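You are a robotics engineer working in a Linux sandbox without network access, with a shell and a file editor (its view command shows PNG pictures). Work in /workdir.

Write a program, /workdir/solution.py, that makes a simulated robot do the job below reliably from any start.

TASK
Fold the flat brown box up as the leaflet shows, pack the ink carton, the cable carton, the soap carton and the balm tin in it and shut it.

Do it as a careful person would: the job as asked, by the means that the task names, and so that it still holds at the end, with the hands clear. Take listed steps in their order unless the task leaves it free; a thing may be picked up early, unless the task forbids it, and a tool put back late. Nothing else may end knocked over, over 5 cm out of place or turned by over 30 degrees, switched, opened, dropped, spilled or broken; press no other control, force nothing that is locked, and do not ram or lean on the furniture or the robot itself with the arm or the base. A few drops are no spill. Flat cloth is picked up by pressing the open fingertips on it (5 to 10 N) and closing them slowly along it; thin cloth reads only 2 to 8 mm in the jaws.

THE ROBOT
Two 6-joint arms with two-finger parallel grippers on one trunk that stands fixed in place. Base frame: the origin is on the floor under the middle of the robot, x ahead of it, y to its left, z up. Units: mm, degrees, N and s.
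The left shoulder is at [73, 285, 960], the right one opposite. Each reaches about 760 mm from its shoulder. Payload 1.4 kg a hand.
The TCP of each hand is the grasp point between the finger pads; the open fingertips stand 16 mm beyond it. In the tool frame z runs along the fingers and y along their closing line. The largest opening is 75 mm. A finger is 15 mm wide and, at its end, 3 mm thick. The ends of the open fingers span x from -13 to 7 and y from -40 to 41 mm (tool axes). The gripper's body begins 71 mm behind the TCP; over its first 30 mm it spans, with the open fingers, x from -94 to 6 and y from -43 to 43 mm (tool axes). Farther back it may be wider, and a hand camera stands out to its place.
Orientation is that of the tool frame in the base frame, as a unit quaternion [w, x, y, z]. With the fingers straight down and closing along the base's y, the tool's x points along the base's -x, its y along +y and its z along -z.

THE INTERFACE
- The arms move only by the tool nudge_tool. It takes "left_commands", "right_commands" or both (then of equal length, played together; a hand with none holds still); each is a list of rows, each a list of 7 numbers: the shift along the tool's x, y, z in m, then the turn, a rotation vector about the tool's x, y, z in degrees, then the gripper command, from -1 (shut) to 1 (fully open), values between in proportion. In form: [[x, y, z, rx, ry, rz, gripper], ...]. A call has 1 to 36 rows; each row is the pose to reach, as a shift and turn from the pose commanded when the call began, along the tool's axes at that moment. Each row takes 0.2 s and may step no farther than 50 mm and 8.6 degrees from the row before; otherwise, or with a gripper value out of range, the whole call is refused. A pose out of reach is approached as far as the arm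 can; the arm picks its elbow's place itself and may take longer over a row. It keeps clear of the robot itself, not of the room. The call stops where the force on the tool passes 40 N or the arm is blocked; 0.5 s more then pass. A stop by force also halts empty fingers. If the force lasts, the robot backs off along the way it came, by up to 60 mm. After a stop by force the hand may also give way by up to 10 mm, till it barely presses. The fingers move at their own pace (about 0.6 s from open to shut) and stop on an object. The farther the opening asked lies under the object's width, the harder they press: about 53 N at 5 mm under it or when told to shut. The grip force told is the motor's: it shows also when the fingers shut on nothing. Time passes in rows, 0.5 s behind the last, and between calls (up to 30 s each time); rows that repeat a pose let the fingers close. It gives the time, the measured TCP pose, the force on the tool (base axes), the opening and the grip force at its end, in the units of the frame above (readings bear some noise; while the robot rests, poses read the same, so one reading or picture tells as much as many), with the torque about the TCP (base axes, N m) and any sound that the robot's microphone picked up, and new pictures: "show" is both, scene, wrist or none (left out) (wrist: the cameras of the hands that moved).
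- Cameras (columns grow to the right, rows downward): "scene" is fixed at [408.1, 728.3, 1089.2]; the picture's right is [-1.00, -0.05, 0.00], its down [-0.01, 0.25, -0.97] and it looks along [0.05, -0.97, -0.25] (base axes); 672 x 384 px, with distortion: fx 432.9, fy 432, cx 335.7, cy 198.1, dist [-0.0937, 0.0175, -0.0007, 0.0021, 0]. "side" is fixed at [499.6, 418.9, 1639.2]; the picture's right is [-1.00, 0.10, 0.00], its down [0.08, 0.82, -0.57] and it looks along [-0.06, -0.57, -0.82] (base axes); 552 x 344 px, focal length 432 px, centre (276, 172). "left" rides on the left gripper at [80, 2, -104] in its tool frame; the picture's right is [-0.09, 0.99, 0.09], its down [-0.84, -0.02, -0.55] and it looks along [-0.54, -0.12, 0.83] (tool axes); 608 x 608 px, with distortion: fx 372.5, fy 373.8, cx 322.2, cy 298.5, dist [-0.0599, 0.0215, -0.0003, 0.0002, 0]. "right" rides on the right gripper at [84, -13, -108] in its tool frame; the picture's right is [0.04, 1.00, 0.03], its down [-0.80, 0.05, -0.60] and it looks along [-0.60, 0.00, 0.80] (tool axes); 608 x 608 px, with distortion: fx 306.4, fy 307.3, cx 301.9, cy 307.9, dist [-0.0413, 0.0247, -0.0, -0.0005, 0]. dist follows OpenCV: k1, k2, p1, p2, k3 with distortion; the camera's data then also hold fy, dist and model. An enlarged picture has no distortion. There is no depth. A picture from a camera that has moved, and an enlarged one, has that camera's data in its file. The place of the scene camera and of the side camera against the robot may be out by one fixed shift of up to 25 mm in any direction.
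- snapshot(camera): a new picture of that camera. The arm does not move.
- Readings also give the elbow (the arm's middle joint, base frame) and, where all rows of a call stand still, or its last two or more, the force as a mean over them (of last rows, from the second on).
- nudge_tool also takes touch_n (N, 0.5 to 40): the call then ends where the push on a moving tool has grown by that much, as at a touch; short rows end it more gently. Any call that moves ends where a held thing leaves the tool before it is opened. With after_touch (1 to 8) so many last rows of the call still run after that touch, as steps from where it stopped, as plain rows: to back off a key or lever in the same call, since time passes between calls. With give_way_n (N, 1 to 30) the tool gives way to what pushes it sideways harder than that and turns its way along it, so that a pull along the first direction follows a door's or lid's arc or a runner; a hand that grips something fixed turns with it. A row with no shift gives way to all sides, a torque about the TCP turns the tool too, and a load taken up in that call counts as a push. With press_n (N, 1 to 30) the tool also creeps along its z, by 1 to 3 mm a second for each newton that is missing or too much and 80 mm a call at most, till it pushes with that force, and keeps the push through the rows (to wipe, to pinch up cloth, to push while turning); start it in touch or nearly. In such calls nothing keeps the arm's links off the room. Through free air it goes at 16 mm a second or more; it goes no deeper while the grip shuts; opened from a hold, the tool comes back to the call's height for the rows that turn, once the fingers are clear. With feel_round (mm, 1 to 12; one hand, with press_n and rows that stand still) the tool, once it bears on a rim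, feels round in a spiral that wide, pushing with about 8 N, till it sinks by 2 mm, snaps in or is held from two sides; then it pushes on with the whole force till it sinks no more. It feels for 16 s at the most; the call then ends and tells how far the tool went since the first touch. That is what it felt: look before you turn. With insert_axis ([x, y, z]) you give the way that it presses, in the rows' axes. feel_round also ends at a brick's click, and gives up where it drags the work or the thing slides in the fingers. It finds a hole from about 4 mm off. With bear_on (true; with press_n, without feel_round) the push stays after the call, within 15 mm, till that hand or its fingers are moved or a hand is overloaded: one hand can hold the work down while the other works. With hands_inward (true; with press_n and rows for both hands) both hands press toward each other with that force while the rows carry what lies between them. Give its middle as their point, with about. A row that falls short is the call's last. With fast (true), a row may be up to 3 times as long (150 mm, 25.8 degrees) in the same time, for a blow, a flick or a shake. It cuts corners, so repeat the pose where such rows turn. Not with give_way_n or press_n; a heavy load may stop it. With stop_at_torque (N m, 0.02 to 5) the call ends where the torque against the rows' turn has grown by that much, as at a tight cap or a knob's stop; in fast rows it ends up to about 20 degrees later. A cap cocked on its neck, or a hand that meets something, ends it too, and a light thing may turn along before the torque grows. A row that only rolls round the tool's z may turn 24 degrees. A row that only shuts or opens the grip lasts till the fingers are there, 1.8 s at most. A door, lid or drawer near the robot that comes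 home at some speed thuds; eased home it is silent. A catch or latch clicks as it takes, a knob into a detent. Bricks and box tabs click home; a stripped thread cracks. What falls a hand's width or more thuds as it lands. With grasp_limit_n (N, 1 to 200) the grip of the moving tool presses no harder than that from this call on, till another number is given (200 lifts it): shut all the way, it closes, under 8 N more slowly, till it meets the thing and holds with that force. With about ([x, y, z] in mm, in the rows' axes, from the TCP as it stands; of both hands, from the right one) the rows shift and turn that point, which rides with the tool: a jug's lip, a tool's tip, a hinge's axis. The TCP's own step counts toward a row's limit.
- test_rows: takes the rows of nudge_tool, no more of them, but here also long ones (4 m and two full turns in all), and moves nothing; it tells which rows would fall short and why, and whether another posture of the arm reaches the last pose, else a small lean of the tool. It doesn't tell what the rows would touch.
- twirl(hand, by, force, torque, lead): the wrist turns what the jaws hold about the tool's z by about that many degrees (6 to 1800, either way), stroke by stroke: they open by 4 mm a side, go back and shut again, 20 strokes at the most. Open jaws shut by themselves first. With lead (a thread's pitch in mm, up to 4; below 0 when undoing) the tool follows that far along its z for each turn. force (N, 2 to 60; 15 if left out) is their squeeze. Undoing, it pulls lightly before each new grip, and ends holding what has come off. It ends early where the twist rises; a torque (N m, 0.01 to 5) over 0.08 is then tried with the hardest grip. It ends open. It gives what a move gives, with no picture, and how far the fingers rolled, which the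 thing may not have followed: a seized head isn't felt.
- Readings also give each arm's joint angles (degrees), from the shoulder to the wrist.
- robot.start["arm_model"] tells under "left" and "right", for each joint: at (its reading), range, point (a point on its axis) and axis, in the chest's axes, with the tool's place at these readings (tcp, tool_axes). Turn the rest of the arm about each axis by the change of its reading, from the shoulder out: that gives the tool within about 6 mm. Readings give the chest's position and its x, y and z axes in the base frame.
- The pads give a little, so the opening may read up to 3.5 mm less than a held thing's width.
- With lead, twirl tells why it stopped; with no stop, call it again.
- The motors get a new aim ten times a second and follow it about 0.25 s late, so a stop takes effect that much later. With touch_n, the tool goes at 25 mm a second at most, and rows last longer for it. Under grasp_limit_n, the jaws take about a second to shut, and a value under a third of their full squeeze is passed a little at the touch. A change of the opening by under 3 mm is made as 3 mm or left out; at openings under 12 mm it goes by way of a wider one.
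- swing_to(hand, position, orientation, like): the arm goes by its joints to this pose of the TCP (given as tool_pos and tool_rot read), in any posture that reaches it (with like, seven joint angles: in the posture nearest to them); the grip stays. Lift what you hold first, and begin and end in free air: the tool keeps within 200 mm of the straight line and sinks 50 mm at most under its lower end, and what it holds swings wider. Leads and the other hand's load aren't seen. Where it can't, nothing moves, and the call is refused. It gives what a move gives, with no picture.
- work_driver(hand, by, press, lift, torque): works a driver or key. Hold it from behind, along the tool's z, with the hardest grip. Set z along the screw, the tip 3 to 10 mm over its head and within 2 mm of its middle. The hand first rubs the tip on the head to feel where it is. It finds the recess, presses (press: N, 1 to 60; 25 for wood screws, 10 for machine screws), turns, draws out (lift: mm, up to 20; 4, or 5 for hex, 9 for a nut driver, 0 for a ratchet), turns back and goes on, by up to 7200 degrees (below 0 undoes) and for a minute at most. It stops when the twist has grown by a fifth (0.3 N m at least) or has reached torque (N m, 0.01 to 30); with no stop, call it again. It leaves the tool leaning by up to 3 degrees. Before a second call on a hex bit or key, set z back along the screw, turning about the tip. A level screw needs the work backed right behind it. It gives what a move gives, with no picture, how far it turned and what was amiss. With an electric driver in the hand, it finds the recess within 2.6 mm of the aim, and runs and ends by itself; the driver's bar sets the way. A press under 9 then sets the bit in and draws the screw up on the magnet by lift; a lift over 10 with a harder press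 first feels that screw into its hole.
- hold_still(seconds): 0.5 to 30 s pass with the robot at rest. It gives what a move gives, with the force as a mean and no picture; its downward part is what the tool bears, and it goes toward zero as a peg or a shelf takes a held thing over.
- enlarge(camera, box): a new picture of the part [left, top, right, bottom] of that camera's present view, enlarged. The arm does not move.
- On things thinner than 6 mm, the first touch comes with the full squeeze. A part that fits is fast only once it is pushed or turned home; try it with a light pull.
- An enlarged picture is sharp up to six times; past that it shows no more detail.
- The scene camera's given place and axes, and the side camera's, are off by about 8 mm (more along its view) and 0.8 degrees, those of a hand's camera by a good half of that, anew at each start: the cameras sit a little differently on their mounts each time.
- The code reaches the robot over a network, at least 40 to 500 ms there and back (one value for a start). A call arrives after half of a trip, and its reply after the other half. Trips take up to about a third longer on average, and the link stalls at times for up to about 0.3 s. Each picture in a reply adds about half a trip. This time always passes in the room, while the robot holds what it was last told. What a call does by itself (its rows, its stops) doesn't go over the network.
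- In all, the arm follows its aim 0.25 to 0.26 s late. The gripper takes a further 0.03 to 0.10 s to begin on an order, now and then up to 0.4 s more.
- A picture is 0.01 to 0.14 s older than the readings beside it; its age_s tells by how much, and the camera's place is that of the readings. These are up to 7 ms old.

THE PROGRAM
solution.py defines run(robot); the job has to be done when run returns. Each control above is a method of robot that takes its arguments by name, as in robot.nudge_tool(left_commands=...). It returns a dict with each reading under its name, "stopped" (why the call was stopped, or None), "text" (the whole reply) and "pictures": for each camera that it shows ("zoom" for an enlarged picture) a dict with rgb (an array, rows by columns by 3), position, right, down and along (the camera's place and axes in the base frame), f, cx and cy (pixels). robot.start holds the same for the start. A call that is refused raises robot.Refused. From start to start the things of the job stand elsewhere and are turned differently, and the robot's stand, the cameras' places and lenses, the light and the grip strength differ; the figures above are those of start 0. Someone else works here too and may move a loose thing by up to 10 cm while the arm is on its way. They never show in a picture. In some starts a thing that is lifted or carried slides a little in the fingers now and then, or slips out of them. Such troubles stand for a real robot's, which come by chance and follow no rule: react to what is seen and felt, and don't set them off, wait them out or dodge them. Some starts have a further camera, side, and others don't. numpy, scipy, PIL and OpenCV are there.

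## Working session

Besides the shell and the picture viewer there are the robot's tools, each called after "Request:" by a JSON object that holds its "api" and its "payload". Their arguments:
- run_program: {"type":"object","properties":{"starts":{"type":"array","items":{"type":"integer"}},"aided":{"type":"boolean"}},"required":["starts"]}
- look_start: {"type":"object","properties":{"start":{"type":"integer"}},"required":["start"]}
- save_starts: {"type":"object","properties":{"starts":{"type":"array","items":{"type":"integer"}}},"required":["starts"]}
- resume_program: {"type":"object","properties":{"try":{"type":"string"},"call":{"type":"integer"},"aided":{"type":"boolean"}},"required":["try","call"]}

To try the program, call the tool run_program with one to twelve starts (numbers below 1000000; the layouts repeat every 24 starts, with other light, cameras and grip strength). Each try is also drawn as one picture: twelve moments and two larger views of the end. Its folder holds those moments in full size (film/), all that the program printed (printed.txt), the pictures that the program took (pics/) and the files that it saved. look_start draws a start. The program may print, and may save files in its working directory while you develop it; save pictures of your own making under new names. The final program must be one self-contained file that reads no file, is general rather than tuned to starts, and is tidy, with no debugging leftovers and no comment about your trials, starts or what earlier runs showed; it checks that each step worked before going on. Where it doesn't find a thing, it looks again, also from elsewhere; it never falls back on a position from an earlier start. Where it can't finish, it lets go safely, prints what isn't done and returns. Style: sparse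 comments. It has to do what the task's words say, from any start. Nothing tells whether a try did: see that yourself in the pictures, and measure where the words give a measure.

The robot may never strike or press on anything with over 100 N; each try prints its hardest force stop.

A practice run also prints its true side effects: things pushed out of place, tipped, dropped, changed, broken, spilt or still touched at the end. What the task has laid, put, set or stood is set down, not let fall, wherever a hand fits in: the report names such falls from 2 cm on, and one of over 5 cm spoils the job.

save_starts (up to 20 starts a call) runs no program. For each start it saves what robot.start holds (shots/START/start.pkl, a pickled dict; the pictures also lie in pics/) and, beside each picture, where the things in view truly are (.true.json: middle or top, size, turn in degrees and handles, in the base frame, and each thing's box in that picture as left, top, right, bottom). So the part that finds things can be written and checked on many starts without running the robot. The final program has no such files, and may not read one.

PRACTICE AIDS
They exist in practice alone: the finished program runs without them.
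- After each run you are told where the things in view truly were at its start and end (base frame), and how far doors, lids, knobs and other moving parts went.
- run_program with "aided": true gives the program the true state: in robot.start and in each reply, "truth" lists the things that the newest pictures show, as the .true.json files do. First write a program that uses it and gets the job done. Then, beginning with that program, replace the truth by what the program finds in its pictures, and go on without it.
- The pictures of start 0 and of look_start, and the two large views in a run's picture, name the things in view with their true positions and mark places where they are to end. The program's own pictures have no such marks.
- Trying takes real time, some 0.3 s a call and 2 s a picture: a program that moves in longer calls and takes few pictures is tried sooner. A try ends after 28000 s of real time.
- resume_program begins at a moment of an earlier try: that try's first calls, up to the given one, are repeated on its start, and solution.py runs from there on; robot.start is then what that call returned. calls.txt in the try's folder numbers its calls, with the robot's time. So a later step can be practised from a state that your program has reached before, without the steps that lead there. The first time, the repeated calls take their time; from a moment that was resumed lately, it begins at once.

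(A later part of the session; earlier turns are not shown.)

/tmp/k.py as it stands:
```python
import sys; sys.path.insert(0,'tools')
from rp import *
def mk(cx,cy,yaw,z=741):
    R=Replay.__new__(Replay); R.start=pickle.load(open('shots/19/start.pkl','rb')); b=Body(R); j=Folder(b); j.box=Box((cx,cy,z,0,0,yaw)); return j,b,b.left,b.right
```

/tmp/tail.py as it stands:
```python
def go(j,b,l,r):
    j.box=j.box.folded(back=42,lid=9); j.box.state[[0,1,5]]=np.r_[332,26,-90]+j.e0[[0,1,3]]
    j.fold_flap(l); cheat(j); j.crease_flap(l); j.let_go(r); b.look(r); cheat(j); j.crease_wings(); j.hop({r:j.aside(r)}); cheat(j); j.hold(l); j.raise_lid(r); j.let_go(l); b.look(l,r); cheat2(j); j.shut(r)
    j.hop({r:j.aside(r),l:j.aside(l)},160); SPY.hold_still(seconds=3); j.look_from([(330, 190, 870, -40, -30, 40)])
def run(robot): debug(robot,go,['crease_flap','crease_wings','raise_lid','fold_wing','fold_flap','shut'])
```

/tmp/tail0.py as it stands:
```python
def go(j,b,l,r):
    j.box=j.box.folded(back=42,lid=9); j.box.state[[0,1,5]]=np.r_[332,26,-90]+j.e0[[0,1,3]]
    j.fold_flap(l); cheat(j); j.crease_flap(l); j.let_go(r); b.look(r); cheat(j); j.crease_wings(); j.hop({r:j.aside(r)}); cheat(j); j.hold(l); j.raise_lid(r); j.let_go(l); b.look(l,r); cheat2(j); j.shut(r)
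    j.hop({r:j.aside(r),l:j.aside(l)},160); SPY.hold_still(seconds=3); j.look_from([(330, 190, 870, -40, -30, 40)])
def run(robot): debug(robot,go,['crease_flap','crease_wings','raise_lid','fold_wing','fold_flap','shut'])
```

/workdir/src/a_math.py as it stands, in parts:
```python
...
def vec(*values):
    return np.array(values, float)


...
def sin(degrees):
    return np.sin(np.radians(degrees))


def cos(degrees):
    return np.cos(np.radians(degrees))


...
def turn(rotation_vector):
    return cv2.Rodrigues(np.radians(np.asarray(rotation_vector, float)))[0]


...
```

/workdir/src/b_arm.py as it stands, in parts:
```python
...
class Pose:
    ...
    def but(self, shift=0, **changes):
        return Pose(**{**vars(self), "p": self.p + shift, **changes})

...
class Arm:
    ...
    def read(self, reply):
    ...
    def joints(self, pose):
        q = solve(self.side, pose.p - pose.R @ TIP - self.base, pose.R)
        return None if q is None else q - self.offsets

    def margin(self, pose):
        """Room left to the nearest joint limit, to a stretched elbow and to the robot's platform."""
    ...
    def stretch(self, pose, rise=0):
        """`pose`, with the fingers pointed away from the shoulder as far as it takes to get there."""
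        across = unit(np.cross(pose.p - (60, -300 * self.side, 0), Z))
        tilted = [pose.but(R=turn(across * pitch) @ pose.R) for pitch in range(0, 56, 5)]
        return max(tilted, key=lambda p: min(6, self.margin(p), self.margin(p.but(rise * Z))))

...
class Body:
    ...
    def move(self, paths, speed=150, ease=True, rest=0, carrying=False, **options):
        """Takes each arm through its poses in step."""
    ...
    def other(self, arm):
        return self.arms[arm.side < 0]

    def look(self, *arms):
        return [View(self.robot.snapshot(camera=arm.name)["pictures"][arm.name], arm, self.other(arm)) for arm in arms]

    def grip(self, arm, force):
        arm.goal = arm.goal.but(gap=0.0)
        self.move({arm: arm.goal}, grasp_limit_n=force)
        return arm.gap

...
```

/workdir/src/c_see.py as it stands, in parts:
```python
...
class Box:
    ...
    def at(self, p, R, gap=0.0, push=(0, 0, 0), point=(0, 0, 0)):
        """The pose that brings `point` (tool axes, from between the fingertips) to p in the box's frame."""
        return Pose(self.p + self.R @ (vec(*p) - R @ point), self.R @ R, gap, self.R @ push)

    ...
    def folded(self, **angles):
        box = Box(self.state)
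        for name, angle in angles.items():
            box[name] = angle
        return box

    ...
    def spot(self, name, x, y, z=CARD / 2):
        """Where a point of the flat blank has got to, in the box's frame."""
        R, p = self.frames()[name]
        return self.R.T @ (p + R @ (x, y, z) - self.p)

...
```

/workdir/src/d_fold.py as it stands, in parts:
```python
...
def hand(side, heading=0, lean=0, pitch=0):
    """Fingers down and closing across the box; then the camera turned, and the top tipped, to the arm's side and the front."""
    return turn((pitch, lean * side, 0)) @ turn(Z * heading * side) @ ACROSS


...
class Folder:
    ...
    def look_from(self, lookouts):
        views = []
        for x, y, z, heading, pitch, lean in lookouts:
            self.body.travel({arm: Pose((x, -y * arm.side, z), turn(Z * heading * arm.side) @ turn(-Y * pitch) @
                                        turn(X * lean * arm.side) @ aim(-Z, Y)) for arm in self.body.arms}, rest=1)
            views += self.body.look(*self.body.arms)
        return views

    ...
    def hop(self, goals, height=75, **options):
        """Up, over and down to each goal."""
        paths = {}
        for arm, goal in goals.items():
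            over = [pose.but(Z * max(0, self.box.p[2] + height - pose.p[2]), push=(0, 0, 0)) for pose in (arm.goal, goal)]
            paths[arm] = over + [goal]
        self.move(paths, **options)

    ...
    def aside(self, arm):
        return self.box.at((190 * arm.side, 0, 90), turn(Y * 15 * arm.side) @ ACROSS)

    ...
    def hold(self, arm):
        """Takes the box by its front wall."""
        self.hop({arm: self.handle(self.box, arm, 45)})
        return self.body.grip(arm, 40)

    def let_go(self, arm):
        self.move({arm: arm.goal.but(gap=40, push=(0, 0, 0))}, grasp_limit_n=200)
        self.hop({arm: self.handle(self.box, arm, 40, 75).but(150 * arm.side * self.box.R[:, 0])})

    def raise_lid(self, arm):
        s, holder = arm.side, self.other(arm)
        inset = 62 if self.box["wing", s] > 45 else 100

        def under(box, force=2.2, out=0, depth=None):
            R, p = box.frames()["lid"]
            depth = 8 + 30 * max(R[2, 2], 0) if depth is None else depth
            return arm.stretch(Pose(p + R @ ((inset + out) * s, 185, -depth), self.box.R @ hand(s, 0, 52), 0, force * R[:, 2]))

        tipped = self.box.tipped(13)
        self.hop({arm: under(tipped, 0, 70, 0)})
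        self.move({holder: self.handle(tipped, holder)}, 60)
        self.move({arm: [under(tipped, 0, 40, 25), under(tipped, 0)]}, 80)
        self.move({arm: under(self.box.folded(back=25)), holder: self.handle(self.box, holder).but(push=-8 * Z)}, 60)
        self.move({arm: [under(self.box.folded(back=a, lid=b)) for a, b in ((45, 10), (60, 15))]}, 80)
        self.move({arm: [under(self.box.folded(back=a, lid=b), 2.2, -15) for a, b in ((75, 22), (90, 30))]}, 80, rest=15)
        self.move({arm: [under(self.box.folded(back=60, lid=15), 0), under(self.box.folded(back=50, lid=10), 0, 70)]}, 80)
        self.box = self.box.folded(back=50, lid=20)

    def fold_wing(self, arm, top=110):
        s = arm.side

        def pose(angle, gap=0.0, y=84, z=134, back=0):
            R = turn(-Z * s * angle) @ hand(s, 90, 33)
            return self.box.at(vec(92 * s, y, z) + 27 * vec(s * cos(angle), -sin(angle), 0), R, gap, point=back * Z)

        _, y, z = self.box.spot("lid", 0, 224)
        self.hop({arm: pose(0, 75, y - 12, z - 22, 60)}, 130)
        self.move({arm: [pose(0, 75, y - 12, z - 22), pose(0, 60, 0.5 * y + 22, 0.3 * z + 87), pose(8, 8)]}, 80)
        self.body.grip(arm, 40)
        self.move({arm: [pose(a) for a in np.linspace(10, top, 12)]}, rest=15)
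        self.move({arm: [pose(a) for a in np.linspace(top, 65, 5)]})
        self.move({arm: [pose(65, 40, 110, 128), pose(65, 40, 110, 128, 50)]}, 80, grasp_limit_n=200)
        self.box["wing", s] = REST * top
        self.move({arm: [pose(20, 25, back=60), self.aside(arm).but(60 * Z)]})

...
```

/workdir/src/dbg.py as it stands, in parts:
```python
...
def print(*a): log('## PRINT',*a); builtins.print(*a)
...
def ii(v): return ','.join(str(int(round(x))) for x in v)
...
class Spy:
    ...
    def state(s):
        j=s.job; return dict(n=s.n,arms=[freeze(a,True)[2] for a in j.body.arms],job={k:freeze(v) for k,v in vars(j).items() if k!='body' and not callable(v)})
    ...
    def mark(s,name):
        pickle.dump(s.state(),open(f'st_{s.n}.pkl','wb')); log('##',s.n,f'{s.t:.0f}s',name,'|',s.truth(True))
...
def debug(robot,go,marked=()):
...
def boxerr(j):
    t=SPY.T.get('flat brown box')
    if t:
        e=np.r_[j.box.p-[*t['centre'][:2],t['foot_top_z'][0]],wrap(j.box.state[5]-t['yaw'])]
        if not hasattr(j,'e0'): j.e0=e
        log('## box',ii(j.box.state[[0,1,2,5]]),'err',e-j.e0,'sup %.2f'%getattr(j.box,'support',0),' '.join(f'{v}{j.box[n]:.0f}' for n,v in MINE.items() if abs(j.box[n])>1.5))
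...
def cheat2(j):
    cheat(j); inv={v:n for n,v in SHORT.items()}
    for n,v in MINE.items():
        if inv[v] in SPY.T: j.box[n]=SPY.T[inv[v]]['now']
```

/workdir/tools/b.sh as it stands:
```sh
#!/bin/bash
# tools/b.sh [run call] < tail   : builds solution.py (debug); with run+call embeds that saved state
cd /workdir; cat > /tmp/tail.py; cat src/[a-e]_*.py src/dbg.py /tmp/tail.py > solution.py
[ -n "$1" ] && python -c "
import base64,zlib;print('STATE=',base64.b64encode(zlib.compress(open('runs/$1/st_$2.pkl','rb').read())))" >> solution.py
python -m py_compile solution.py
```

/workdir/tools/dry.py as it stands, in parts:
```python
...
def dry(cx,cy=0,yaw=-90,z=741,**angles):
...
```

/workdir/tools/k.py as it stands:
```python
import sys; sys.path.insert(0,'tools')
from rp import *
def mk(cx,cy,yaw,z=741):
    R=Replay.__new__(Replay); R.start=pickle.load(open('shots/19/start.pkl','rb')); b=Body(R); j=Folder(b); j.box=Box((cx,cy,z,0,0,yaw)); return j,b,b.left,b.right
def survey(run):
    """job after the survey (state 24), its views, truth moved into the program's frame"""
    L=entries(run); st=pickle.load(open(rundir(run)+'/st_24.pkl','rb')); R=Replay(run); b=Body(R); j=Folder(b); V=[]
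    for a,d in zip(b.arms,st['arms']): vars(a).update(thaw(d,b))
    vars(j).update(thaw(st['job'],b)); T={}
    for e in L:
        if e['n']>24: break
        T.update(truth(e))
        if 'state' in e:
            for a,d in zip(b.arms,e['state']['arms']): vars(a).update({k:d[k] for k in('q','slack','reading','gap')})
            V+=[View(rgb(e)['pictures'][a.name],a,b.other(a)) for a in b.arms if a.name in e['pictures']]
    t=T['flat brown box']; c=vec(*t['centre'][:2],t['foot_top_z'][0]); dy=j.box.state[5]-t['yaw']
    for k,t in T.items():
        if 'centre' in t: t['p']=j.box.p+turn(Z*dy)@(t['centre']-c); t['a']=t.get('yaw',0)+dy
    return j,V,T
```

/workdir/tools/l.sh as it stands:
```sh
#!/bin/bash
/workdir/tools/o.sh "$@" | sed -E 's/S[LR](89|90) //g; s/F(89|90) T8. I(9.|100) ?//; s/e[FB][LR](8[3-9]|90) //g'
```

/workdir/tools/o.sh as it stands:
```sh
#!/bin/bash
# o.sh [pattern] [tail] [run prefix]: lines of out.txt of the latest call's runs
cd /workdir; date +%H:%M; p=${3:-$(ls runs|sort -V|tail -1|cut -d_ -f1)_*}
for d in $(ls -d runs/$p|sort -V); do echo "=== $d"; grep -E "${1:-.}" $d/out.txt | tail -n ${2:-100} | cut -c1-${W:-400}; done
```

```bash
cd /workdir
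python - <<'E'
s=open('src/d_fold.py').read()
a=s.index("    def fold_wing")
s=s[:a]+'''    def on_wing(self, arm, angle, gap=0.0, back=0, y=88, z=132):
        """Jaws round a wing of the upright lid."""
        s = arm.side
        R = turn(-Z * s * angle) @ hand(s, 90, 33)
        return self.box.at(vec(92 * s, y, z) + 27 * vec(s * cos(angle), -sin(angle), 0), R, gap, point=back * Z)

    def stand_lid(self, arm):
        """Pulls the lid upright by a wing, and keeps hold of it."""
        _, y, z = self.box.spot("lid", 0, 224)
        self.hop({arm: self.on_wing(arm, 0, 75, 60, y - 12, z - 22)}, 130)
        self.move({arm: [self.on_wing(arm, 0, 75, 0, y - 12, z - 22), self.on_wing(arm, 0, 60, 0, 0.5 * y + 24, 0.3 * z + 86),
                         self.on_wing(arm, 8, 8)]}, 80)
        self.body.grip(arm, 50)

    def take_wing(self, arm):
        self.hop({arm: self.on_wing(arm, 0, 60, 60)}, 180)
        self.move({arm: [self.on_wing(arm, 0, 60), self.on_wing(arm, 8, 8)]}, 80)
        self.body.grip(arm, 50)

    def fold_wing(self, arm):
        """Turns the gripped wing in, then slides the jaws over wing and lid and presses them together."""
        s, holder = arm.side, self.other(arm)

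        def astride(x, y, gap, force):
            return self.box.at((x * s, y, 116), hand(s, 90, 60), gap, -X * force * s)

        self.move({arm: [self.on_wing(arm, a) for a in np.linspace(10, 110, 12)]}, rest=12)
        self.move({arm: [self.on_wing(arm, a) for a in np.linspace(110, 62, 5)]})
        self.move({arm: [self.on_wing(arm, 62, 30), self.on_wing(arm, 62, 30, 55)]}, 80)
        self.move({arm: [self.on_wing(arm, 25, 40, 75), astride(160, 83, 40, 0).but(25 * Z), astride(135, 83, 40, 0)]})
        path = [astride(105, 83, 40, 0), astride(85, 83, 40, 5), astride(62, 80, 36, 3), astride(62, 84, 12, 0)]
        self.move({arm: path, holder: [holder.goal.but(push=-pose.push) for pose in path]}, 50)
        self.body.grip(arm, 50)
        self.move({arm: astride(62, 86.5, 0, 0)}, rest=12)
        self.box["wing", s] = 98

    def leave_wing(self, arm):
        s = arm.side
        self.move({arm: [self.box.at((x * s, y, 116), hand(s, 90, 60), 75) for x, y in ((62, 75), (90, 70), (150, 90))]}, 80, grasp_limit_n=200)

    def on_flap(self, arm, lid, pitch, gap=0.0, back=14):
        crease = vec(50 * arm.side, 66.7 + 171 * cos(lid), 1.5 + 171 * sin(lid))
        return self.box.at(crease, turn(X * pitch) @ hand(arm.side, 90, 15), gap, point=(0, 0, back))

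    def take_flap(self, arm):
        self.hop({arm: self.on_flap(arm, 83, 8, 60, 60)}, 230)
        self.move({arm: [self.on_flap(arm, 83, 5, 60), self.on_flap(arm, 83, 10, 8)]}, 80)
        self.body.grip(arm, 50)

    def fold_flap(self, arm):
        self.move({arm: [self.on_flap(arm, *step) for step in ((70, 35), (57, 55), (44, 78))]}, 80, rest=15)
        self.move({arm: [self.on_flap(arm, *step) for step in ((58, 62), (72, 58), (86, 68), (100, 75))]}, 80, rest=10)
        self.move({arm: [self.on_flap(arm, *step) for step in ((85, 62), (70, 50), (55, 35), (52, 32, 45), (52, 32, 45, 70))]}, 80, grasp_limit_n=200)
        self.box["flap"] = 70

    def shoehorn(self, arm, lift=0, push=(0, 0, 0)):
        s = arm.side
        return self.box.at((20 * s, -68 - lift / 3, 37 + lift), turn(X * 35) @ hand(s, 90, 25), 16, push, (3, 8 * s, 0))

    def shut(self, arm):
        s, stop = arm.side, self.other(arm)

        def pose(back, lid, force, inset=20):
            box, a = self.box.folded(back=back, lid=lid), back + lid
            lower = vec(0, cos(a), sin(a)) if a > 90 else Z
            return arm.stretch(self.box.at(box.spot("lid", 20 * s, 240, 0) - inset * lower, hand(s, 30, 28), 0, force, (5, 0, 0)))

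        self.hop({stop: self.shoehorn(stop, 15)})
        self.move({stop: [self.shoehorn(stop, 8, (0, 2, 0)), self.shoehorn(stop, 0, (0, 1, -4))]}, 40)
        back, lid = self.box["back"], self.box["lid"]
        self.hop({arm: arm.stretch(pose(back, lid, (0, 0, 0)).but(self.box.R @ (0, 12, 0)), 45)}, 175)
        self.move({arm: [pose(back, lid, (0, 0, 0)), pose(58, 17, (0, -1, -1)), pose(70, 25, (0, -1, -2)), pose(80, 35, (0, -1.5, -2.5))]}, 60)
        self.move({arm: [pose(86, 45, (0, -2, -2.5))]}, 60)
        self.move({arm: [pose(88, 58, (0, -2, -2.5))]}, 60)
        self.move({arm: [pose(87, 70, (0, -2, -2.5))]}, 60)
        self.move({arm: [pose(86, 83, (0, -2, -3))]}, 40)
        self.move({stop: [self.shoehorn(stop, 10), self.shoehorn(stop, 25).but(self.box.R @ (0, -25, 0))]}, 40)
        self.move({arm: [pose(90, 90, (0, -3, -8))]}, 40, rest=10)
'''
s=s.replace('''        inset = 62 if self.box["wing", s] > 45 else 100
''','').replace("(inset + out) * s","(100 + out) * s")
open('src/d_fold.py','w').write(s)
E
cat > /tmp/t.py <<'E'
import sys; sys.path.insert(0,'/workdir/tools')
from dry import *
j,b,l,r=dry(338,24,S=89,e=87,F=90,T=82,I=98,B=42,L=9)
j.hold(l); j.stand_lid(r); j.box=j.box.folded(back=65,lid=25); j.let_go(l); j.take_wing(l); j.fold_wing(l); j.fold_wing(r); j.leave_wing(r); j.take_flap(r); j.leave_wing(l); j.hold(l); j.fold_flap(r); j.box=j.box.folded(back=44,lid=10); j.let_go(l); j.shut(r); print(b.robot.t)
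E
python /tmp/t.py | sed -E 's/[LR]f:(F|T|I|eF.)=[0-9] ?//g'
```

```text
1 hold/hop l:29plat  
2 hold/grip l:29plat  
3 stand_lid/hop r:24J3  
4 stand_lid r:25J3  Rf:wR=6
5 stand_lid/grip r:39J3  
6 let_go l:29plat  Rf:wR=0
7 let_go/hop l:24J6  Rf:wR=0
8 take_wing/hop l:24J4  Rf:wR=0
9 take_wing l:29J4  Rf:wR=0 Lf:wL=0
10 take_wing/grip l:41J3  Lf:wL=0 Rf:wR=0
11 fold_wing l:43J3  Lf:wL=0 Rf:wR=0 Lf:fl=0 Lf:L=7
12 fold_wing l:45J3  Lf:L=8 Lf:fl=0 Rf:wR=0
13 fold_wing l:50J3  Lf:fl=3 Lf:wL=5 Rf:wR=0
14 fold_wing l:24J6  Rf:wR=0
15 fold_wing l:28J5 r:39J3  Rf:wR=0 Lb:wL=1 Lf:L=1 Lf:fl=1 Lf:wL=1
16 fold_wing/grip l:30J5  Lf:L=0 Lf:fl=0 Lf:wL=0 Lb:wL=1 Rf:wR=0
17 fold_wing l:30J5  Lf:L=0 Lf:fl=0 Lf:wL=0 Lb:wL=1 Rf:wR=0
18 fold_wing r:38J3  Lf:L=0 Lf:fl=0 Lf:wL=0 Rf:wR=0 Rf:fl=0 Rf:L=7
19 fold_wing r:40J3  Lf:L=0 Lf:fl=0 Lf:wL=0 Rf:L=8 Rf:fl=0
20 fold_wing r:47J3  Lf:L=0 Lf:fl=0 Lf:wL=0 Rf:fl=3 Rf:wR=5
21 fold_wing r:28J5  Lf:L=0 Lf:fl=0 Lf:wL=0
22 fold_wing r:29J5 l:30J5  Lf:L=0 Lf:fl=0 Lf:wL=0 Rb:wR=1 Rf:L=1 Rf:fl=1 Rf:wR=1
23 fold_wing/grip r:33J5  Lf:L=0 Lf:fl=0 Lf:wL=0 Rf:L=0 Rf:fl=0 Rf:wR=0 Rb:wR=1
24 fold_wing r:33J5  Lf:L=0 Lf:fl=0 Lf:wL=0 Rf:L=0 Rf:fl=0 Rf:wR=0 Rb:wR=1
25 leave_wing r:29J5  Lf:L=0 Lf:fl=0 Lf:wL=0 Rf:L=6 Rf:fl=6 Rf:wR=0
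26 take_flap/hop r:19J4  Lf:L=0 Lf:fl=0 Lf:wL=0
27 take_flap r:20J4  Lf:L=0 Lf:fl=0 Lf:wL=0 Rf:fl=0
28 take_flap/grip r:27J3  Lf:L=0 Lf:fl=0 Lf:wL=0 Rf:fl=0
29 leave_wing l:25J6  Lf:L=6 Lf:fl=6 Lf:wL=0 Rf:fl=0
30 hold/hop l:29plat  Rf:fl=0
31 hold/grip l:29plat  Rf:fl=0
32 fold_flap r:22J4 gap 45 fA-j5 Rf:fl=0 Rf:L=0 Rb:fl=0 Rb:L=0 Rb:wR=4 Rm:fl=6 Rc:wR=0 Rm:L=7
33 fold_flap r:28plat gap 16 fB-body Rf:L=0 Rb:L=0 Rf:fl=0 Rb:fl=0 Rb:wR=4 Rc:wR=0
34 fold_flap r:31plat gap 22 body-body Rf:L=3 Rf:fl=0 Rb:fl=0
35 let_go l:29plat  
36 let_go/hop l:24J6  
37 shut/hop l:12plat  
38 shut l:10plat  
39 shut/hop r:11J3  Rf:L=2 Rf:fl=1
40 shut r:12J3  Rf:L=0 Rf:fl=0
41 shut r:33J3  
42 shut r:38J3  
43 shut r:41J3 gap 45 fA-fA 
44 shut r:43J3 gap 35 body-body 
45 shut l:3plat gap 37 body-body 
46 shut r:44J3  
133.2
```

```bash
cd /workdir && sed -i 's/np.linspace(10, 110, 12)/np.linspace(10, 106, 12)/; s/np.linspace(110, 62, 5)/np.linspace(106, 62, 5)/' src/d_fold.py && tools/b.sh 038_start19 127 <<'E'
def go(j,b,l,r):
    j.box=j.box.folded(back=44,lid=10); j.box.state[[0,1,5]]=np.r_[339,23,-91]+j.e0[[0,1,3]]
    j.stand_lid(r); j.let_go(l); j.take_wing(l); j.fold_wing(l); j.fold_wing(r); j.leave_wing(r); j.take_flap(r); j.leave_wing(l); b.look(l); boxerr(j); j.hold(l); j.fold_flap(r); j.let_go(l); b.look(l,r); cheat2(j); SPY.mark('open'); j.shut(r)
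    j.hop({r:j.aside(r),l:j.aside(l)},160); SPY.hold_still(seconds=3); j.look_from([(330, 190, 870, -40, -30, 40)])
def run(robot): debug(robot,go,['leave_wing','fold_wing','fold_flap','shut'])
E
```

```text
(no output)
```

Request:
{"api": "resume_program", "payload": {"try": "038_start19", "call": 127, "aided": true}}

```text
start 19: the program ran to its end; ended at 469 s after 46 calls; force stops 1, the hardest at 50 N; side effects: flat box front is still touched; flat box roll is still touched; flat box inner is still touched; flat box lid is still touched; flat box flap is still touched; picture: runs/041_start19/film.png
truly, at the start (base frame, mm): flat brown box middle [431.0, 29.0, 742.0], turned -87.0 degrees; ink carton middle [458.0, 304.0, 750.0], turned -101.0 degrees; flat brown box inside top [433.0, 30.0, 744.0], turned -87.0 degrees; cable carton middle [485.0, -168.0, 749.0], turned -94.0 degrees; soap carton middle [331.0, 285.0, 750.0], turned -9.0 degrees; balm tin middle [356.0, -170.0, 750.0], turned -111.0 degrees; flat brown box right front ear middle [345.0, -96.0, 742.0], turned to -0.0 degrees (shut 90.0, open 0.0); flat brown box left front ear middle [333.0, 146.0, 742.0], turned to -0.0 degrees (shut 90.0, open 0.0); flat brown box inner wall middle [283.0, 22.0, 742.0], turned to -0.0 degrees (shut 90.0, open 0.0); flat brown box wall top middle [311.0, 24.0, 742.0], turned to -0.0 degrees (shut 90.0, open 0.0); flat brown box front wall middle [339.0, 25.0, 742.0], turned to -0.0 degrees (shut 90.0, open 0.0); flat brown box left side middle [425.0, 151.0, 742.0], turned to 0.0 degrees (shut 90.0, open 0.0); flat brown box right side middle [437.0, -92.0, 742.0], turned to 0.0 degrees (shut 90.0, open 0.0); flat brown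 box left back ear middle [516.0, 155.0, 742.0], turned to 0.0 degrees (shut 90.0, open 0.0); flat brown box right back ear middle [528.0, -87.0, 742.0], turned to 0.0 degrees (shut 90.0, open 0.0); flat brown box back wall middle [523.0, 34.0, 742.0], turned to -0.0 degrees (shut 90.0, open 0.0)
truly, at the end (base frame, mm): flat brown box middle [340.0, 23.0, 743.0], turned -92.0 degrees; ink carton middle [458.0, 304.0, 750.0], turned -101.0 degrees; flat brown box inside top [341.0, 23.0, 744.0], turned -92.0 degrees; cable carton middle [485.0, -168.0, 749.0], turned -94.0 degrees; soap carton middle [331.0, 285.0, 750.0], turned -9.0 degrees; balm tin middle [356.0, -170.0, 750.0], turned -111.0 degrees; flat brown box wall top middle [276.0, 25.0, 792.0], turned to 92.6 degrees (shut 90.0, open 0.0); flat brown box front wall middle [273.0, 25.0, 768.0], turned to 89.4 degrees (shut 90.0, open 0.0); flat brown box inner wall middle [280.0, 25.0, 768.0], turned to 86.6 degrees (shut 90.0, open 0.0); flat brown box lid flap middle [289.0, 24.0, 851.0], turned to 51.8 degrees (shut 90.0, open 0.0); flat brown box lid middle [360.0, 23.0, 825.0], turned to 64.5 degrees (shut 90.0, open 0.0); flat brown box right lid wing middle [345.0, -66.0, 811.0], turned to 99.8 degrees (shut 90.0, open 0.0); flat brown box left lid wing middle [350.0, 111.0, 812.0], turned to 103.4 degrees (shut 90.0, open 0.0); flat brown box right front ear middle [275.0, -43.0, 768.0], turned to 89.6 degrees (shut 90.0, open 0.0); flat brown box left side middle [342.0, 120.0, 768.0], turned to 89.5 degrees (shut 90.0, open 0.0); flat brown box right side middle [337.0, -74.0, 768.0], turned to 89.5 degrees (shut 90.0, open 0.0)
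truly, parts that move: flat brown box right front ear turns from 90 (shut) to 0 (open) degrees: -0 at the start, -0 to 89.6 on the way, 89.6 at the end; flat brown box left front ear turns from 90 (shut) to 0 (open) degrees: -0 at the start, -0 to -0 on the way, -0 at the end; flat brown box inner wall turns from 90 (shut) to 0 (open) degrees: -0 at the start, -0 to 103.2 on the way, 86.6 at the end; flat brown box wall top turns from 90 (shut) to 0 (open) degrees: -0 at the start, -0 to 98.1 on the way, 92.6 at the end; flat brown box front wall turns from 90 (shut) to 0 (open) degrees: -0 at the start, -0 to 90.6 on the way, 89.4 at the end; flat brown box left side turns from 90 (shut) to 0 (open) degrees: 0 at the start, 0 to 90 on the way, 89.5 at the end; flat brown box right side turns from 90 (shut) to 0 (open) degrees: 0 at the start, 0 to 90 on the way, 89.5 at the end; flat brown box left back ear turns from 90 (shut) to 0 (open) degrees: 0 at the start, 0 to 90.1 on the way, 84.5 at the end
exception
```

```bash
cd /workdir && tools/l.sh
```

```text
10:55
=== runs/041_start19
128 stand_lid/hop R 154,154,150 d 2,0,-1 f -1,0,-2 g74 | 339,23,743,-91,1 B44 L10
129 stand_lid R 119,87,133 d 0,2,1 f 1,-1,2 g9 | 338,24,743,-91,0 L14 wR2
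130 stand_lid/grip R 118,85,133 d 0,0,1 f 1,0,1 g2 | 338,24,743,-91,0 L19 wR8
131 let_go L -53,-67,26 d -3,-4,-4 f -4,1,9 g39 | 338,25,743,-91,0 L19 wR8
132 let_go/hop L -205,-64,74 d 0,-1,-1 f -2,0,3 g39 | 339,25,743,-91,0 T82 B70 L19 wR8
133 take_wing/hop L -151,87,182 d 1,-1,0 f -1,0,3 g60 | 340,25,743,-91,0 T82 B70 L19 wR8
134 take_wing L -119,85,132 d 0,1,0 f 0,0,0 g10 | 339,25,743,-91,0 T82 B71 L18 wR8
135 take_wing/grip L -118,85,132 d 0,1,0 f -1,0,1 g2 | 341,26,743,-92,0 T82 B71 L18 wL8 wR8
136 fold_wing L -85,62,131 d 0,0,-1 f 0,0,1 g2 | 338,21,743,-90,0 T82 B69 L21 fl-2 wL104 wR9
137 fold_wing L -104,65,132 d 1,1,0 f -1,-2,4 g2 | 341,24,743,-91,0 T82 B70 L20 wL62 wR9
138 fold_wing L -117,36,178 d 2,-1,0 f -1,-1,3 g30 | 341,24,743,-91,0 T82 B71 L19 wL57 wR8
139 fold_wing L -134,81,114 d 1,-2,-2 f -2,0,2 g40 | 341,24,743,-91,0 T82 B71 L19 wL57 wR8
140 fold_wing L -63,85,115 d -1,1,-1 f 1,0,-1 g12 R 119,85,132 d 0,0,0 f 1,-1,2 g2 | 342,24,743,-91,0 T82 B71 L19 wL164 wR8
141 fold_wing/grip L -64,85,115 d -2,1,-1 f 1,0,0 g6 | 342,23,743,-91,0 T82 B71 L19 wL172 wR9
142 fold_wing L -63,86,115 d -1,-1,-1 f 0,0,0 g6 | 342,23,743,-91,0 T82 B71 L19 wL172 wR9
## 142 385s fold_wing(left) | 342,23,743,-91,0 F90? T82 I98? B71 L19 wL172 wR9
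143 fold_wing R 84,63,133 d -1,1,1 f 0,0,0 g2 | 342,22,742,-90,0 T82 B71 L19 wL172 wR106
144 fold_wing R 105,65,133 d 0,1,1 f 0,0,0 g2 | 341,20,743,-90,0 T82 B70 L20 wL172 wR64
145 fold_wing R 118,38,179 d -1,0,1 f 0,1,-2 g30 | 341,19,743,-90,0 T82 B70 L20 wL172 wR58
146 fold_wing R 136,83,114 d 1,0,-2 f 0,0,1 g40 | 340,19,743,-89,0 T82 B70 L19 wL172 wR58
147 fold_wing L -62,85,115 d 0,-2,-1 f 0,1,0 g6 R 65,86,116 d 3,2,0 f -4,0,-3 g11 | 340,20,742,-89,0 T82 B70 L18 wL172 wR165
148 fold_wing/grip R 65,86,116 d 3,2,0 f -5,0,-4 g6 | 339,21,742,-90,0 T82 B70 L19 wL172 wR172
149 fold_wing R 65,86,116 d 3,0,0 f -3,0,-3 g6 | 340,21,742,-90,0 T82 B70 L19 wL172 wR172
## 149 408s fold_wing(right) | 340,21,742,-90,0 F90? T82 I98? B70 L19 wL172 wR172
150 leave_wing R 151,89,115 d 1,-1,-1 f -4,0,-3 g75 | 340,20,742,-89,0 T82 B70 L19 wL172 wR100
## 150 411s leave_wing(right) | 340,20,742,-89,0 F90? T82 I98? B70 L19 wL172 wR100
151 take_flap/hop R 66,78,228 d 1,-1,0 f 0,0,2 g62 | 340,20,742,-89,0 T82 I98 B70 L19 wL172 wR100
152 take_flap R 56,89,186 d 2,3,1 f 0,-1,2 g9 | 339,20,743,-90,0 T82 I98 B70 L19 fl4 wL172 wR100
153 take_flap/grip R 56,87,185 d 3,2,0 f 0,-2,4 g2 | 340,20,742,-90,0 T82 I98 B71 L19 fl10 wL172 wR100
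154 leave_wing L -149,88,116 d 1,-2,0 f 0,1,1 g75 | 343,21,743,-91,1 T82 B72 L18 fl10 wL104 wR100
## 154 422s leave_wing(left) | 343,21,743,-91,1 F90? T82 I98? B72 L18 fl10 wL104 wR100
## box 339,24,741,-91 err [-4.  2.  0.  0.] sup 0.00 B44 L10 wL98 wR98
156 hold/hop L -57,-63,29 d -2,0,-1 f 2,0,-3 g46 | 343,21,743,-91,0 B72 L18 fl10 wL104 wR100
157 hold/grip L -56,-62,28 d -1,1,-2 f -1,0,1 g9 | 338,21,743,-91,0 B71 L18 fl11 wL104 wR100
158 fold_flap R 59,178,123 d 6,2,0 f -1,-3,0 g2 | 338,22,743,-91,0 B33 L14 fl121 wR100
159 fold_flap R 57,25,174 d 4,1,1 f -1,0,0 g2 | 340,24,743,-91,0 B86 L21 fl59 wL104 wR100
160 fold_flap R 68,134,193 d 0,-2,0 f 0,-1,2 g44 | 342,23,743,-91,1 B44 L10 fl68 wR100
## 160 443s fold_flap(right) | 342,23,743,-91,1 eBR85? B44 L10 fl68 wL104? wR100
161 let_go L -57,-60,28 d -2,3,-2 f -1,-1,2 g41 | 341,23,742,-91,0 B42 L10 fl68 wR100
162 let_go/hop L -205,-65,73 d 0,-2,-2 f 0,0,1 g41 | 341,23,742,-91,0 T82 B42 L10 fl68 wL104 wR100
## 164 448s open | 341,23,742,-91,0 F90? T82 I97? B42 L10 fl68 wL104 wR100
165 shut/hop L -19,-69,55 d -2,-2,-3 f 0,1,-2 g17 | 341,23,742,-91,0 B42 L10 fl68 wR100
166 shut L -16,-56,49 d 1,7,6 f 0,-2,-3 g17 | 352,18,742,-92,0 B42 L10 fl68 wR100
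167 shut/hop R 19,213,118 d 1,16,5 f -3,-2,-5 g0 | 352,18,742,-92,0 F91 T89 I90 L13 fl69 wL103 wR100
168 shut R 23,34,143 d 5,-3,-4 f 0,-1,0 g0 | 341,21,743,-91,0 B90 L25 fl68 wL103 wR100
169 shut R 24,0,128 d 7,-8,-3 f 1,-1,2 g0 | 341,21,743,-91,0 B90 L44 fl68 wL103 wR100
170 shut R 25,-11,113 d 7,1,1 f -5,-3,-10 g0 | 341,20,744,-92,1 F89 T92 I87 L64 fl57 wL103 wR100
## > 170 shut stopped in row 5 (left hand): the held thing left the tool; the commanded pose is now the measured one
171 shut L -18,-62,42 d -1,0,0 f 2,4,-9 g14 R 23,-12,113 d 5,0,1 f -4,-2,-7 g0 | 340,21,745,-91,2 F89 T92 I87 L63 fl59 wL103 wR100
172 shut R 24,-16,101 d 6,5,7 f -12,-4,-23 g0 | 339,22,742,-91,0 F89 T92 I87 L64 fl55 wL103 wR100
173 shut R 18,-9,107 d 0,17,33 f -36,-7,-67 g0 | 340,23,743,-92,0 F89 T93 I87 L64 fl52 wL103 wR100
## > 173 shut stopped in row 3 (right hand): the force on the tool passed its limit at 50 N (the readings are from after the stop); the commande
## EXC <run_path>.Failed: stopped in row 3 (right hand): the force on the tool passed its limit at 50 N (the readings are from after the stop); the commanded pose is now the measured one [('go', 1180), ('w', 1160), ('shut', 1090), ('move', 256), ('play', 273)]
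## 173 469s end | 340,23,743,-92,0 eBL84? F89 T93 I87 B90? L64 fl52 wL103 wR100
```

```bash
cd /workdir && python - <<'E'
import cv2,glob
f=sorted(glob.glob('runs/041_start19/film/*.png')); print(f[-1],cv2.imread(f[-1]).shape)
im=cv2.imread('runs/041_start19/film.png'); cv2.imwrite('/tmp/m.png',im[400:])
E
```

```text
runs/041_start19/film/11_469s.png (400, 640, 3)
```

View /tmp/m.png

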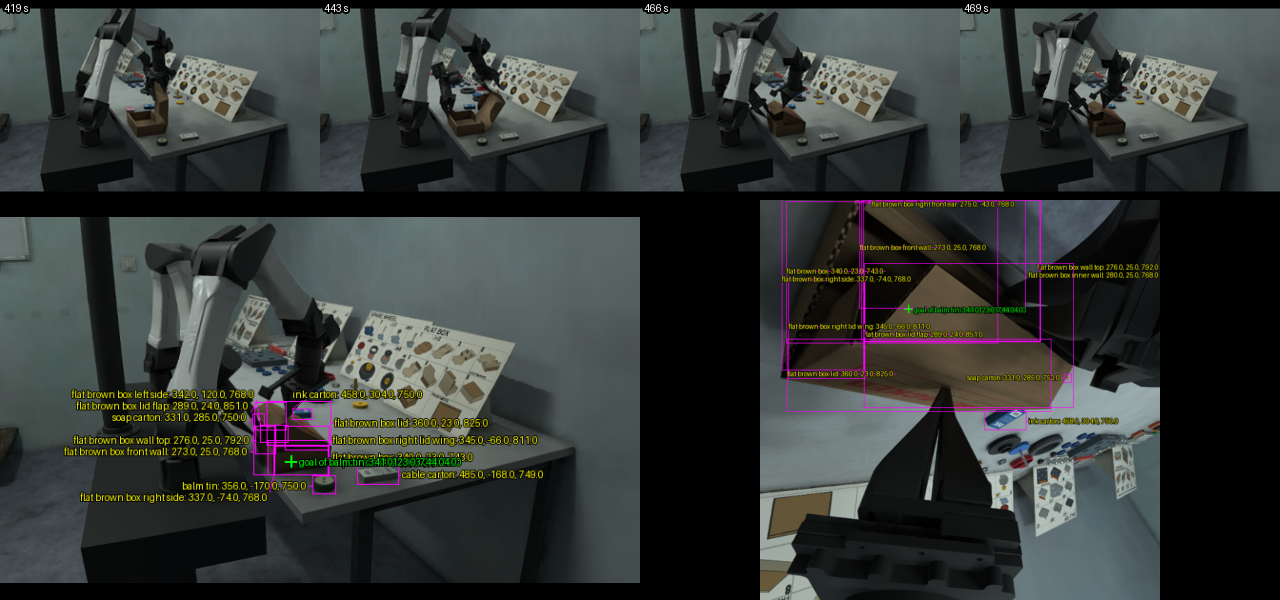

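```bash
cd /workdir
python - <<'E'
s=open('src/d_fold.py').read()
a=s.index("    def fold_wing")
s=s[:a]+'''    def astride(self, arm, x, y, gap, force=0):
        """Jaws round the upright lid, from its side."""
        return self.box.at((x * arm.side, y, 113), hand(arm.side, 90, 70), gap, -X * force * arm.side)

    def fold_wing(self, arm):
        """Turns the gripped wing in, then slides the jaws over wing and lid and presses them together."""
        holder = self.other(arm)
        self.move({arm: [self.on_wing(arm, a) for a in np.linspace(10, 106, 12)]}, rest=12)
        self.move({arm: [self.on_wing(arm, a) for a in np.linspace(106, 62, 5)]})
        self.move({arm: [self.on_wing(arm, 62, 30), self.on_wing(arm, 62, 30, 55)]}, 80)
        self.move({arm: [self.on_wing(arm, 25, 40, 75), self.astride(arm, 160, 83, 40).but(25 * Z), self.astride(arm, 135, 83, 40)]})
        path = [self.astride(arm, *step) for step in ((105, 83, 40), (85, 83, 40, 5), (69, 81, 34, 3), (69, 84, 12))]
        self.move({arm: path, holder: [holder.goal.but(push=-pose.push) for pose in path]}, 50)
        self.body.grip(arm, 50)
        self.move({arm: self.astride(arm, 69, 86.5, 0)}, rest=12)
        self.box["wing", arm.side] = 100

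    def leave_wing(self, arm):
        self.move({arm: [self.astride(arm, x, y, 75) for x, y in ((69, 75), (92, 70), (150, 90))]}, 80)

    def on_flap(self, arm, angle, gap=0.0, back=14, y=88, z=170):
        return self.box.at((40 * arm.side, y, z), turn(X * angle) @ hand(arm.side, 90, 20), gap, point=back * Z)

    def fold_flap(self, arm):
        self.hop({arm: self.on_flap(arm, 8, 60, 60)}, 230)
        self.move({arm: [self.on_flap(arm, 5, 60), self.on_flap(arm, 10, 8)]}, 80)
        self.body.grip(arm, 50)
        self.move({arm: [self.on_flap(arm, a) for a in np.linspace(10, 95, 6)]}, rest=12)
        self.move({arm: [self.on_flap(arm, 52), self.on_flap(arm, 52, 30), self.on_flap(arm, 52, 30, 60)]}, 80)
        self.move({arm: [self.on_flap(arm, 25, 40, 70), self.on_flap(arm, 0, 40, 50)]})
        self.move({arm: [self.on_flap(arm, 0, *step) for step in ((40, 18, 88), (42, 0, 84), (34, -25, 81), (12, -25, 84))]}, 50)
        self.body.grip(arm, 50)
        self.move({arm: self.on_flap(arm, 0, 0, -25, 86.5)}, rest=12)
        self.box["flap"] = 100

    def leave_flap(self, arm):
        self.move({arm: [self.on_flap(arm, 0, 75, -25, 70), self.on_flap(arm, 5, 75, -20, 110, 160),
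                         self.on_flap(arm, 12, 75, -15, 155, 140), self.on_flap(arm, 18, 75, 50, 165, 140)]}, 80, grasp_limit_n=200)

    def shut(self, arm):
        s, stop = arm.side, self.other(arm)

        def pose(back, lid, force, inset=20):
            box, a = self.box.folded(back=back, lid=lid), back + lid
            lower = vec(0, cos(a), sin(a)) if a > 90 else Z
            return arm.stretch(self.box.at(box.spot("lid", 15 * s, 240, 0) - inset * lower, hand(s, 30, 28), 0, force, (5, 0, 0)))

        self.hop({stop: self.box.at((0, -73, 25), turn(X * 22) @ hand(-s, 90, 38))})
        back, lid = self.box["back"], self.box["lid"]
        self.hop({arm: arm.stretch(pose(back, lid, (0, 0, 0)).but(self.box.R @ (0, 22, 0)), 45)}, 185)
        self.move({arm: [pose(back, lid, (0, 0, 0)), pose(58, 17, (0, -1, -1)), pose(70, 25, (0, -1, -2)), pose(80, 35, (0, -1.5, -2.5))]}, 60)
        self.move({arm: [pose(86, 45, (0, -2, -2.5))]}, 60)
        self.move({arm: [pose(84, 62, (0, -1, -2.5))]}, 60)
        self.move({arm: [pose(84, 73, (0, 0, -2.5))]}, 60)
        self.move({arm: [pose(84, 83, (0, 0, -3))]}, 40)
        self.move({arm: [pose(90, 90, (0, -3, -8))]}, 40, rest=10)
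'''
open('src/d_fold.py','w').write(s)
E
cat > /tmp/t.py <<'E'
import sys; sys.path.insert(0,'/workdir/tools')
from dry import *
j,b,l,r=dry(338,24,S=89,e=87,F=90,T=82,I=98,B=42,L=9)
j.hold(l); j.stand_lid(r); j.box=j.box.folded(back=65,lid=25); j.let_go(l); j.take_wing(l); j.fold_wing(l); j.fold_wing(r); j.leave_wing(r); j.fold_flap(r); j.leave_wing(l); j.hold(l); j.leave_flap(r); j.box=j.box.folded(back=44,lid=10); j.let_go(l); j.shut(r); print(b.robot.t)
E
python /tmp/t.py | sed -E 's/[LR]f:(F|T|I|eF.)=[0-9] ?//g' | tail -36
tools/b.sh 038_start19 127 <<'E'
def go(j,b,l,r):
    j.box=j.box.folded(back=44,lid=10); j.box.state[[0,1,5]]=np.r_[339,23,-91]+j.e0[[0,1,3]]
    j.stand_lid(r); j.let_go(l); j.take_wing(l); j.fold_wing(l); j.fold_wing(r); j.leave_wing(r); j.fold_flap(r); j.leave_wing(l); b.look(l); boxerr(j); j.hold(l); j.leave_flap(r); j.let_go(l); b.look(l,r); cheat2(j); SPY.mark('open'); j.shut(r)
    j.hop({r:j.aside(r),l:j.aside(l)},160); SPY.hold_still(seconds=3); j.look_from([(330, 190, 870, -40, -30, 40)])
def run(robot): debug(robot,go,['leave_wing','fold_wing','fold_flap','shut'])
E
```

```text
1 hold/hop l:29plat  
2 hold/grip l:29plat  
3 stand_lid/hop r:24J3  
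4 stand_lid r:25J3  Rf:wR=6
5 stand_lid/grip r:39J3  
6 let_go l:29plat  Rf:wR=0
7 let_go/hop l:24J6  Rf:wR=0
8 take_wing/hop l:24J4  Rf:wR=0
9 take_wing l:29J4  Rf:wR=0 Lf:wL=0
10 take_wing/grip l:41J3  Lf:wL=0 Rf:wR=0
11 fold_wing l:43J3  Lf:wL=0 Rf:wR=0 Lf:fl=0 Lf:L=7
12 fold_wing l:46J3  Lf:fl=0 Rf:wR=0
13 fold_wing l:50J3  Lf:fl=3 Lf:wL=5 Rf:wR=0
14 fold_wing l:12J6  Rf:wR=0
15 fold_wing l:18J5 r:39J3  Rf:wR=0 Lf:L=1 Lf:fl=1 Lf:wL=1 Lb:wL=4
16 fold_wing/grip l:19J5  Lf:L=0 Lf:fl=0 Lf:wL=0 Lb:wL=4 Rf:wR=0
17 fold_wing l:19J5  Lf:L=0 Lf:fl=0 Lf:wL=0 Lb:wL=4 Rf:wR=0
18 fold_wing r:40J3  Lf:L=0 Lf:fl=0 Lf:wL=0 Rf:wR=0 Rf:fl=0 Rf:L=7
19 fold_wing r:42J3  Lf:L=0 Lf:fl=0 Lf:wL=0 Rf:fl=0
20 fold_wing r:47J3  Lf:L=0 Lf:fl=0 Lf:wL=0 Rf:fl=3 Rf:wR=5
21 fold_wing r:18J5  Lf:L=0 Lf:fl=0 Lf:wL=0
22 fold_wing r:19J5 l:19J5  Lf:L=0 Lf:fl=0 Lf:wL=0 Rf:L=1 Rf:fl=1 Rf:wR=1 Rb:wR=4
23 fold_wing/grip r:23J5  Lf:L=0 Lf:fl=0 Lf:wL=0 Rf:L=0 Rf:fl=0 Rf:wR=0 Rb:wR=4
24 fold_wing r:23J5  Lf:L=0 Lf:fl=0 Lf:wL=0 Rf:L=0 Rf:fl=0 Rf:wR=0 Rb:wR=4
25 leave_wing r:18J5  Lf:L=0 Lf:fl=0 Lf:wL=0 Rf:L=5 Rf:fl=5 Rf:wR=0
26 fold_flap/hop r:18J5  Lf:L=0 Lf:fl=0 Lf:wL=0
27 fold_flap r:25J3  Lf:L=0 Lf:fl=0 Lf:wL=0 Rf:fl=0
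28 fold_flap/grip r:29J3  Lf:L=0 Lf:fl=0 Lf:wL=0 Rf:fl=0Traceback (most recent call last):
  File "/tmp/t.py", line 4, in <module>
    j.hold(l); j.stand_lid(r); j.box=j.box.folded(back=65,lid=25); j.let_go(l); j.take_wing(l); j.fold_wing(l); j.fold_wing(r); j.leave_wing(r); j.fold_flap(r); j.leave_wing(l); j.hold(l); j.leave_flap(r); j.box=j.box.folded(back=44,lid=10); j.let_go(l); j.shut(r); print(b.robot.t)
                                                                                                                                                 ~~~~~~~~~~~^^^
  File "<string>", line 1061, in fold_flap
  File "<string>", line 255, in move
rp.Failed: the right hand cannot reach [413. -21. 910.]
```

```bash
cd /workdir && cat > /tmp/t2.py <<'E'
import sys; sys.path.insert(0,'/workdir/tools')
from dry import *
for cx in (340,365,390):
  j,b,l,r=dry(cx,20,S=89,e=87,F=90,T=82,I=98,B=65,L=25)
  for lean in (20,35,50):
    o=[]
    for a in (0,60,80,95,110):
        p=j.box.at((40,88,170),turn(X*a)@hand(1,90,lean),0,point=14*Z); q=r.joints(p); o.append(f'{a}:{r.margin(p):.0f}'+(' ['+ii(q)+']' if a>=95 and q is not None else ''))
    print(cx,lean,*o)
E
python /tmp/t2.py
```

```text
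340 20 0:20 60:40 80:17 95:-18 [56,48,142,-106,126,-95] 110:-42 [55,66,132,-130,121,-109]
340 35 0:30 60:31 80:8 95:-23 [48,47,150,-111,103,-94] 110:-43 [46,64,140,-131,99,-105]
340 50 0:37 60:26 80:2 95:-24 [37,46,153,-112,77,-93] 110:-42 [36,62,145,-130,75,-102]
365 20 0:15 60:44 80:19 95:-14 [53,48,139,-102,122,-95] 110:-38 [51,66,129,-126,118,-108]
365 35 0:25 60:35 80:10 95:-19 [44,47,146,-107,99,-94] 110:-39 [43,64,137,-127,96,-104]
365 50 0:33 60:31 80:5 95:-19 [34,46,148,-107,74,-93] 110:-37 [33,61,141,-125,72,-101]
390 20 0:7 60:48 80:21 95:-11 [49,48,135,-99,119,-94] 110:-34 [48,66,125,-122,115,-106]
390 35 0:20 60:39 80:13 95:-15 [41,47,142,-103,96,-93] 110:-34 [40,63,133,-122,93,-103]
390 50 0:28 60:36 80:9 95:-15 [31,46,143,-103,71,-93] 110:-32 [31,60,136,-120,69,-101]
```

```bash
cd /workdir && python - <<'E'
s=open('src/d_fold.py').read()
s=s.replace('''    def fold_flap(self, arm):
''','''    def leaning(self, pose, angle):
        """`pose`, swung backward about the foot of the back wall."""
        foot, R = self.box.p + self.box.R @ (0, 66.7, 1.5), turn(-angle * self.box.R[:, 0])
        return pose.but(p=foot + R @ (pose.p - foot), R=R @ pose.R)

    def fold_flap(self, arm):
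        holder = self.other(arm)
        held = holder.goal

        def twist(*steps, **options):
            self.move({arm: [self.leaning(self.on_flap(arm, angle), lean) for angle, lean in steps],
                       holder: [self.leaning(held, lean) for _, lean in steps]}, **options)

''')
s=s.replace('''        self.move({arm: [self.on_flap(arm, a) for a in np.linspace(10, 95, 6)]}, rest=12)
        self.move({arm: [self.on_flap(arm, 52), self.on_flap(arm, 52, 30), self.on_flap(arm, 52, 30, 60)]}, 80)
''','''        twist((35, 5), (60, 12), (80, 18), (100, 22), rest=12)
        twist((78, 11), (56, 0))
        self.move({arm: [self.on_flap(arm, 56, 30), self.on_flap(arm, 56, 30, 60)]}, 80)
''')
open('src/d_fold.py','w').write(s)
E
python /tmp/t.py | sed -E 's/[LR]f:(F|T|I|eF.)=[0-9] ?//g' | tail -22;  cp /tmp/tail.py /tmp/tail0.py; tools/b.sh 038_start19 127 < /tmp/tail0.py
```

```text
29 fold_flap/twist r:22J4 l:17J5  Lf:L=0 Lf:fl=0 Lf:wL=0 Rf:fl=0 Rf:L=0 Rb:wR=3
30 fold_flap/twist r:34J4 l:17J5  Rf:L=0 Rf:fl=0 Lf:L=0 Lf:fl=0 Lf:wL=0
31 fold_flap r:39plat  Lf:L=0 Lf:fl=0 Lf:wL=0 Rf:fl=4
32 fold_flap r:13J4  Lf:L=0 Lf:fl=0 Lf:wL=0
33 fold_flap r:15J4  Lf:L=0 Lf:fl=0 Lf:wL=0 Rf:L=1 Rf:fl=1 Rb:fl=6
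34 fold_flap/grip r:24J3  Lf:L=0 Lf:fl=0 Lf:wL=0 Rf:L=0 Rf:fl=0 Rb:fl=6
35 fold_flap r:23J3  Lf:L=0 Lf:fl=0 Lf:wL=0 Rf:L=0 Rf:fl=0 Rb:fl=6
36 leave_wing l:14J6  Lf:L=5 Lf:fl=0 Lf:wL=0 Rf:L=0 Rf:fl=0
37 hold/hop l:23J5  Rf:L=0 Rf:fl=0
38 hold/grip l:29plat  Rf:L=0 Rf:fl=0
39 leave_flap r:23J3 gap 41 j5-fA Rf:L=0 Rf:fl=0
40 let_go l:29plat  
41 let_go/hop l:24J6  
42 shut/hop l:15plat  
43 shut/hop r:2J3  
44 shut r:11J3  Rf:L=0 Rf:fl=0
45 shut r:33J3  
46 shut r:37J3  
47 shut r:40J3 gap 42 body-body 
48 shut r:42J3 gap 30 body-body 
49 shut r:43J3 gap 18 body-body 
137.4
```

```bash
cd /workdir && sed -i 's/for x, y in ((69, 75), (92, 70), (150, 90))\]}, 80)/for x, y in ((69, 75), (92, 70), (150, 70), (170, 30))]}, 80)/' src/d_fold.py; tools/b.sh 038_start19 127 < /tmp/tail0.py; python /tmp/t.py | tail -1
```

```text
138.00000000000003
```

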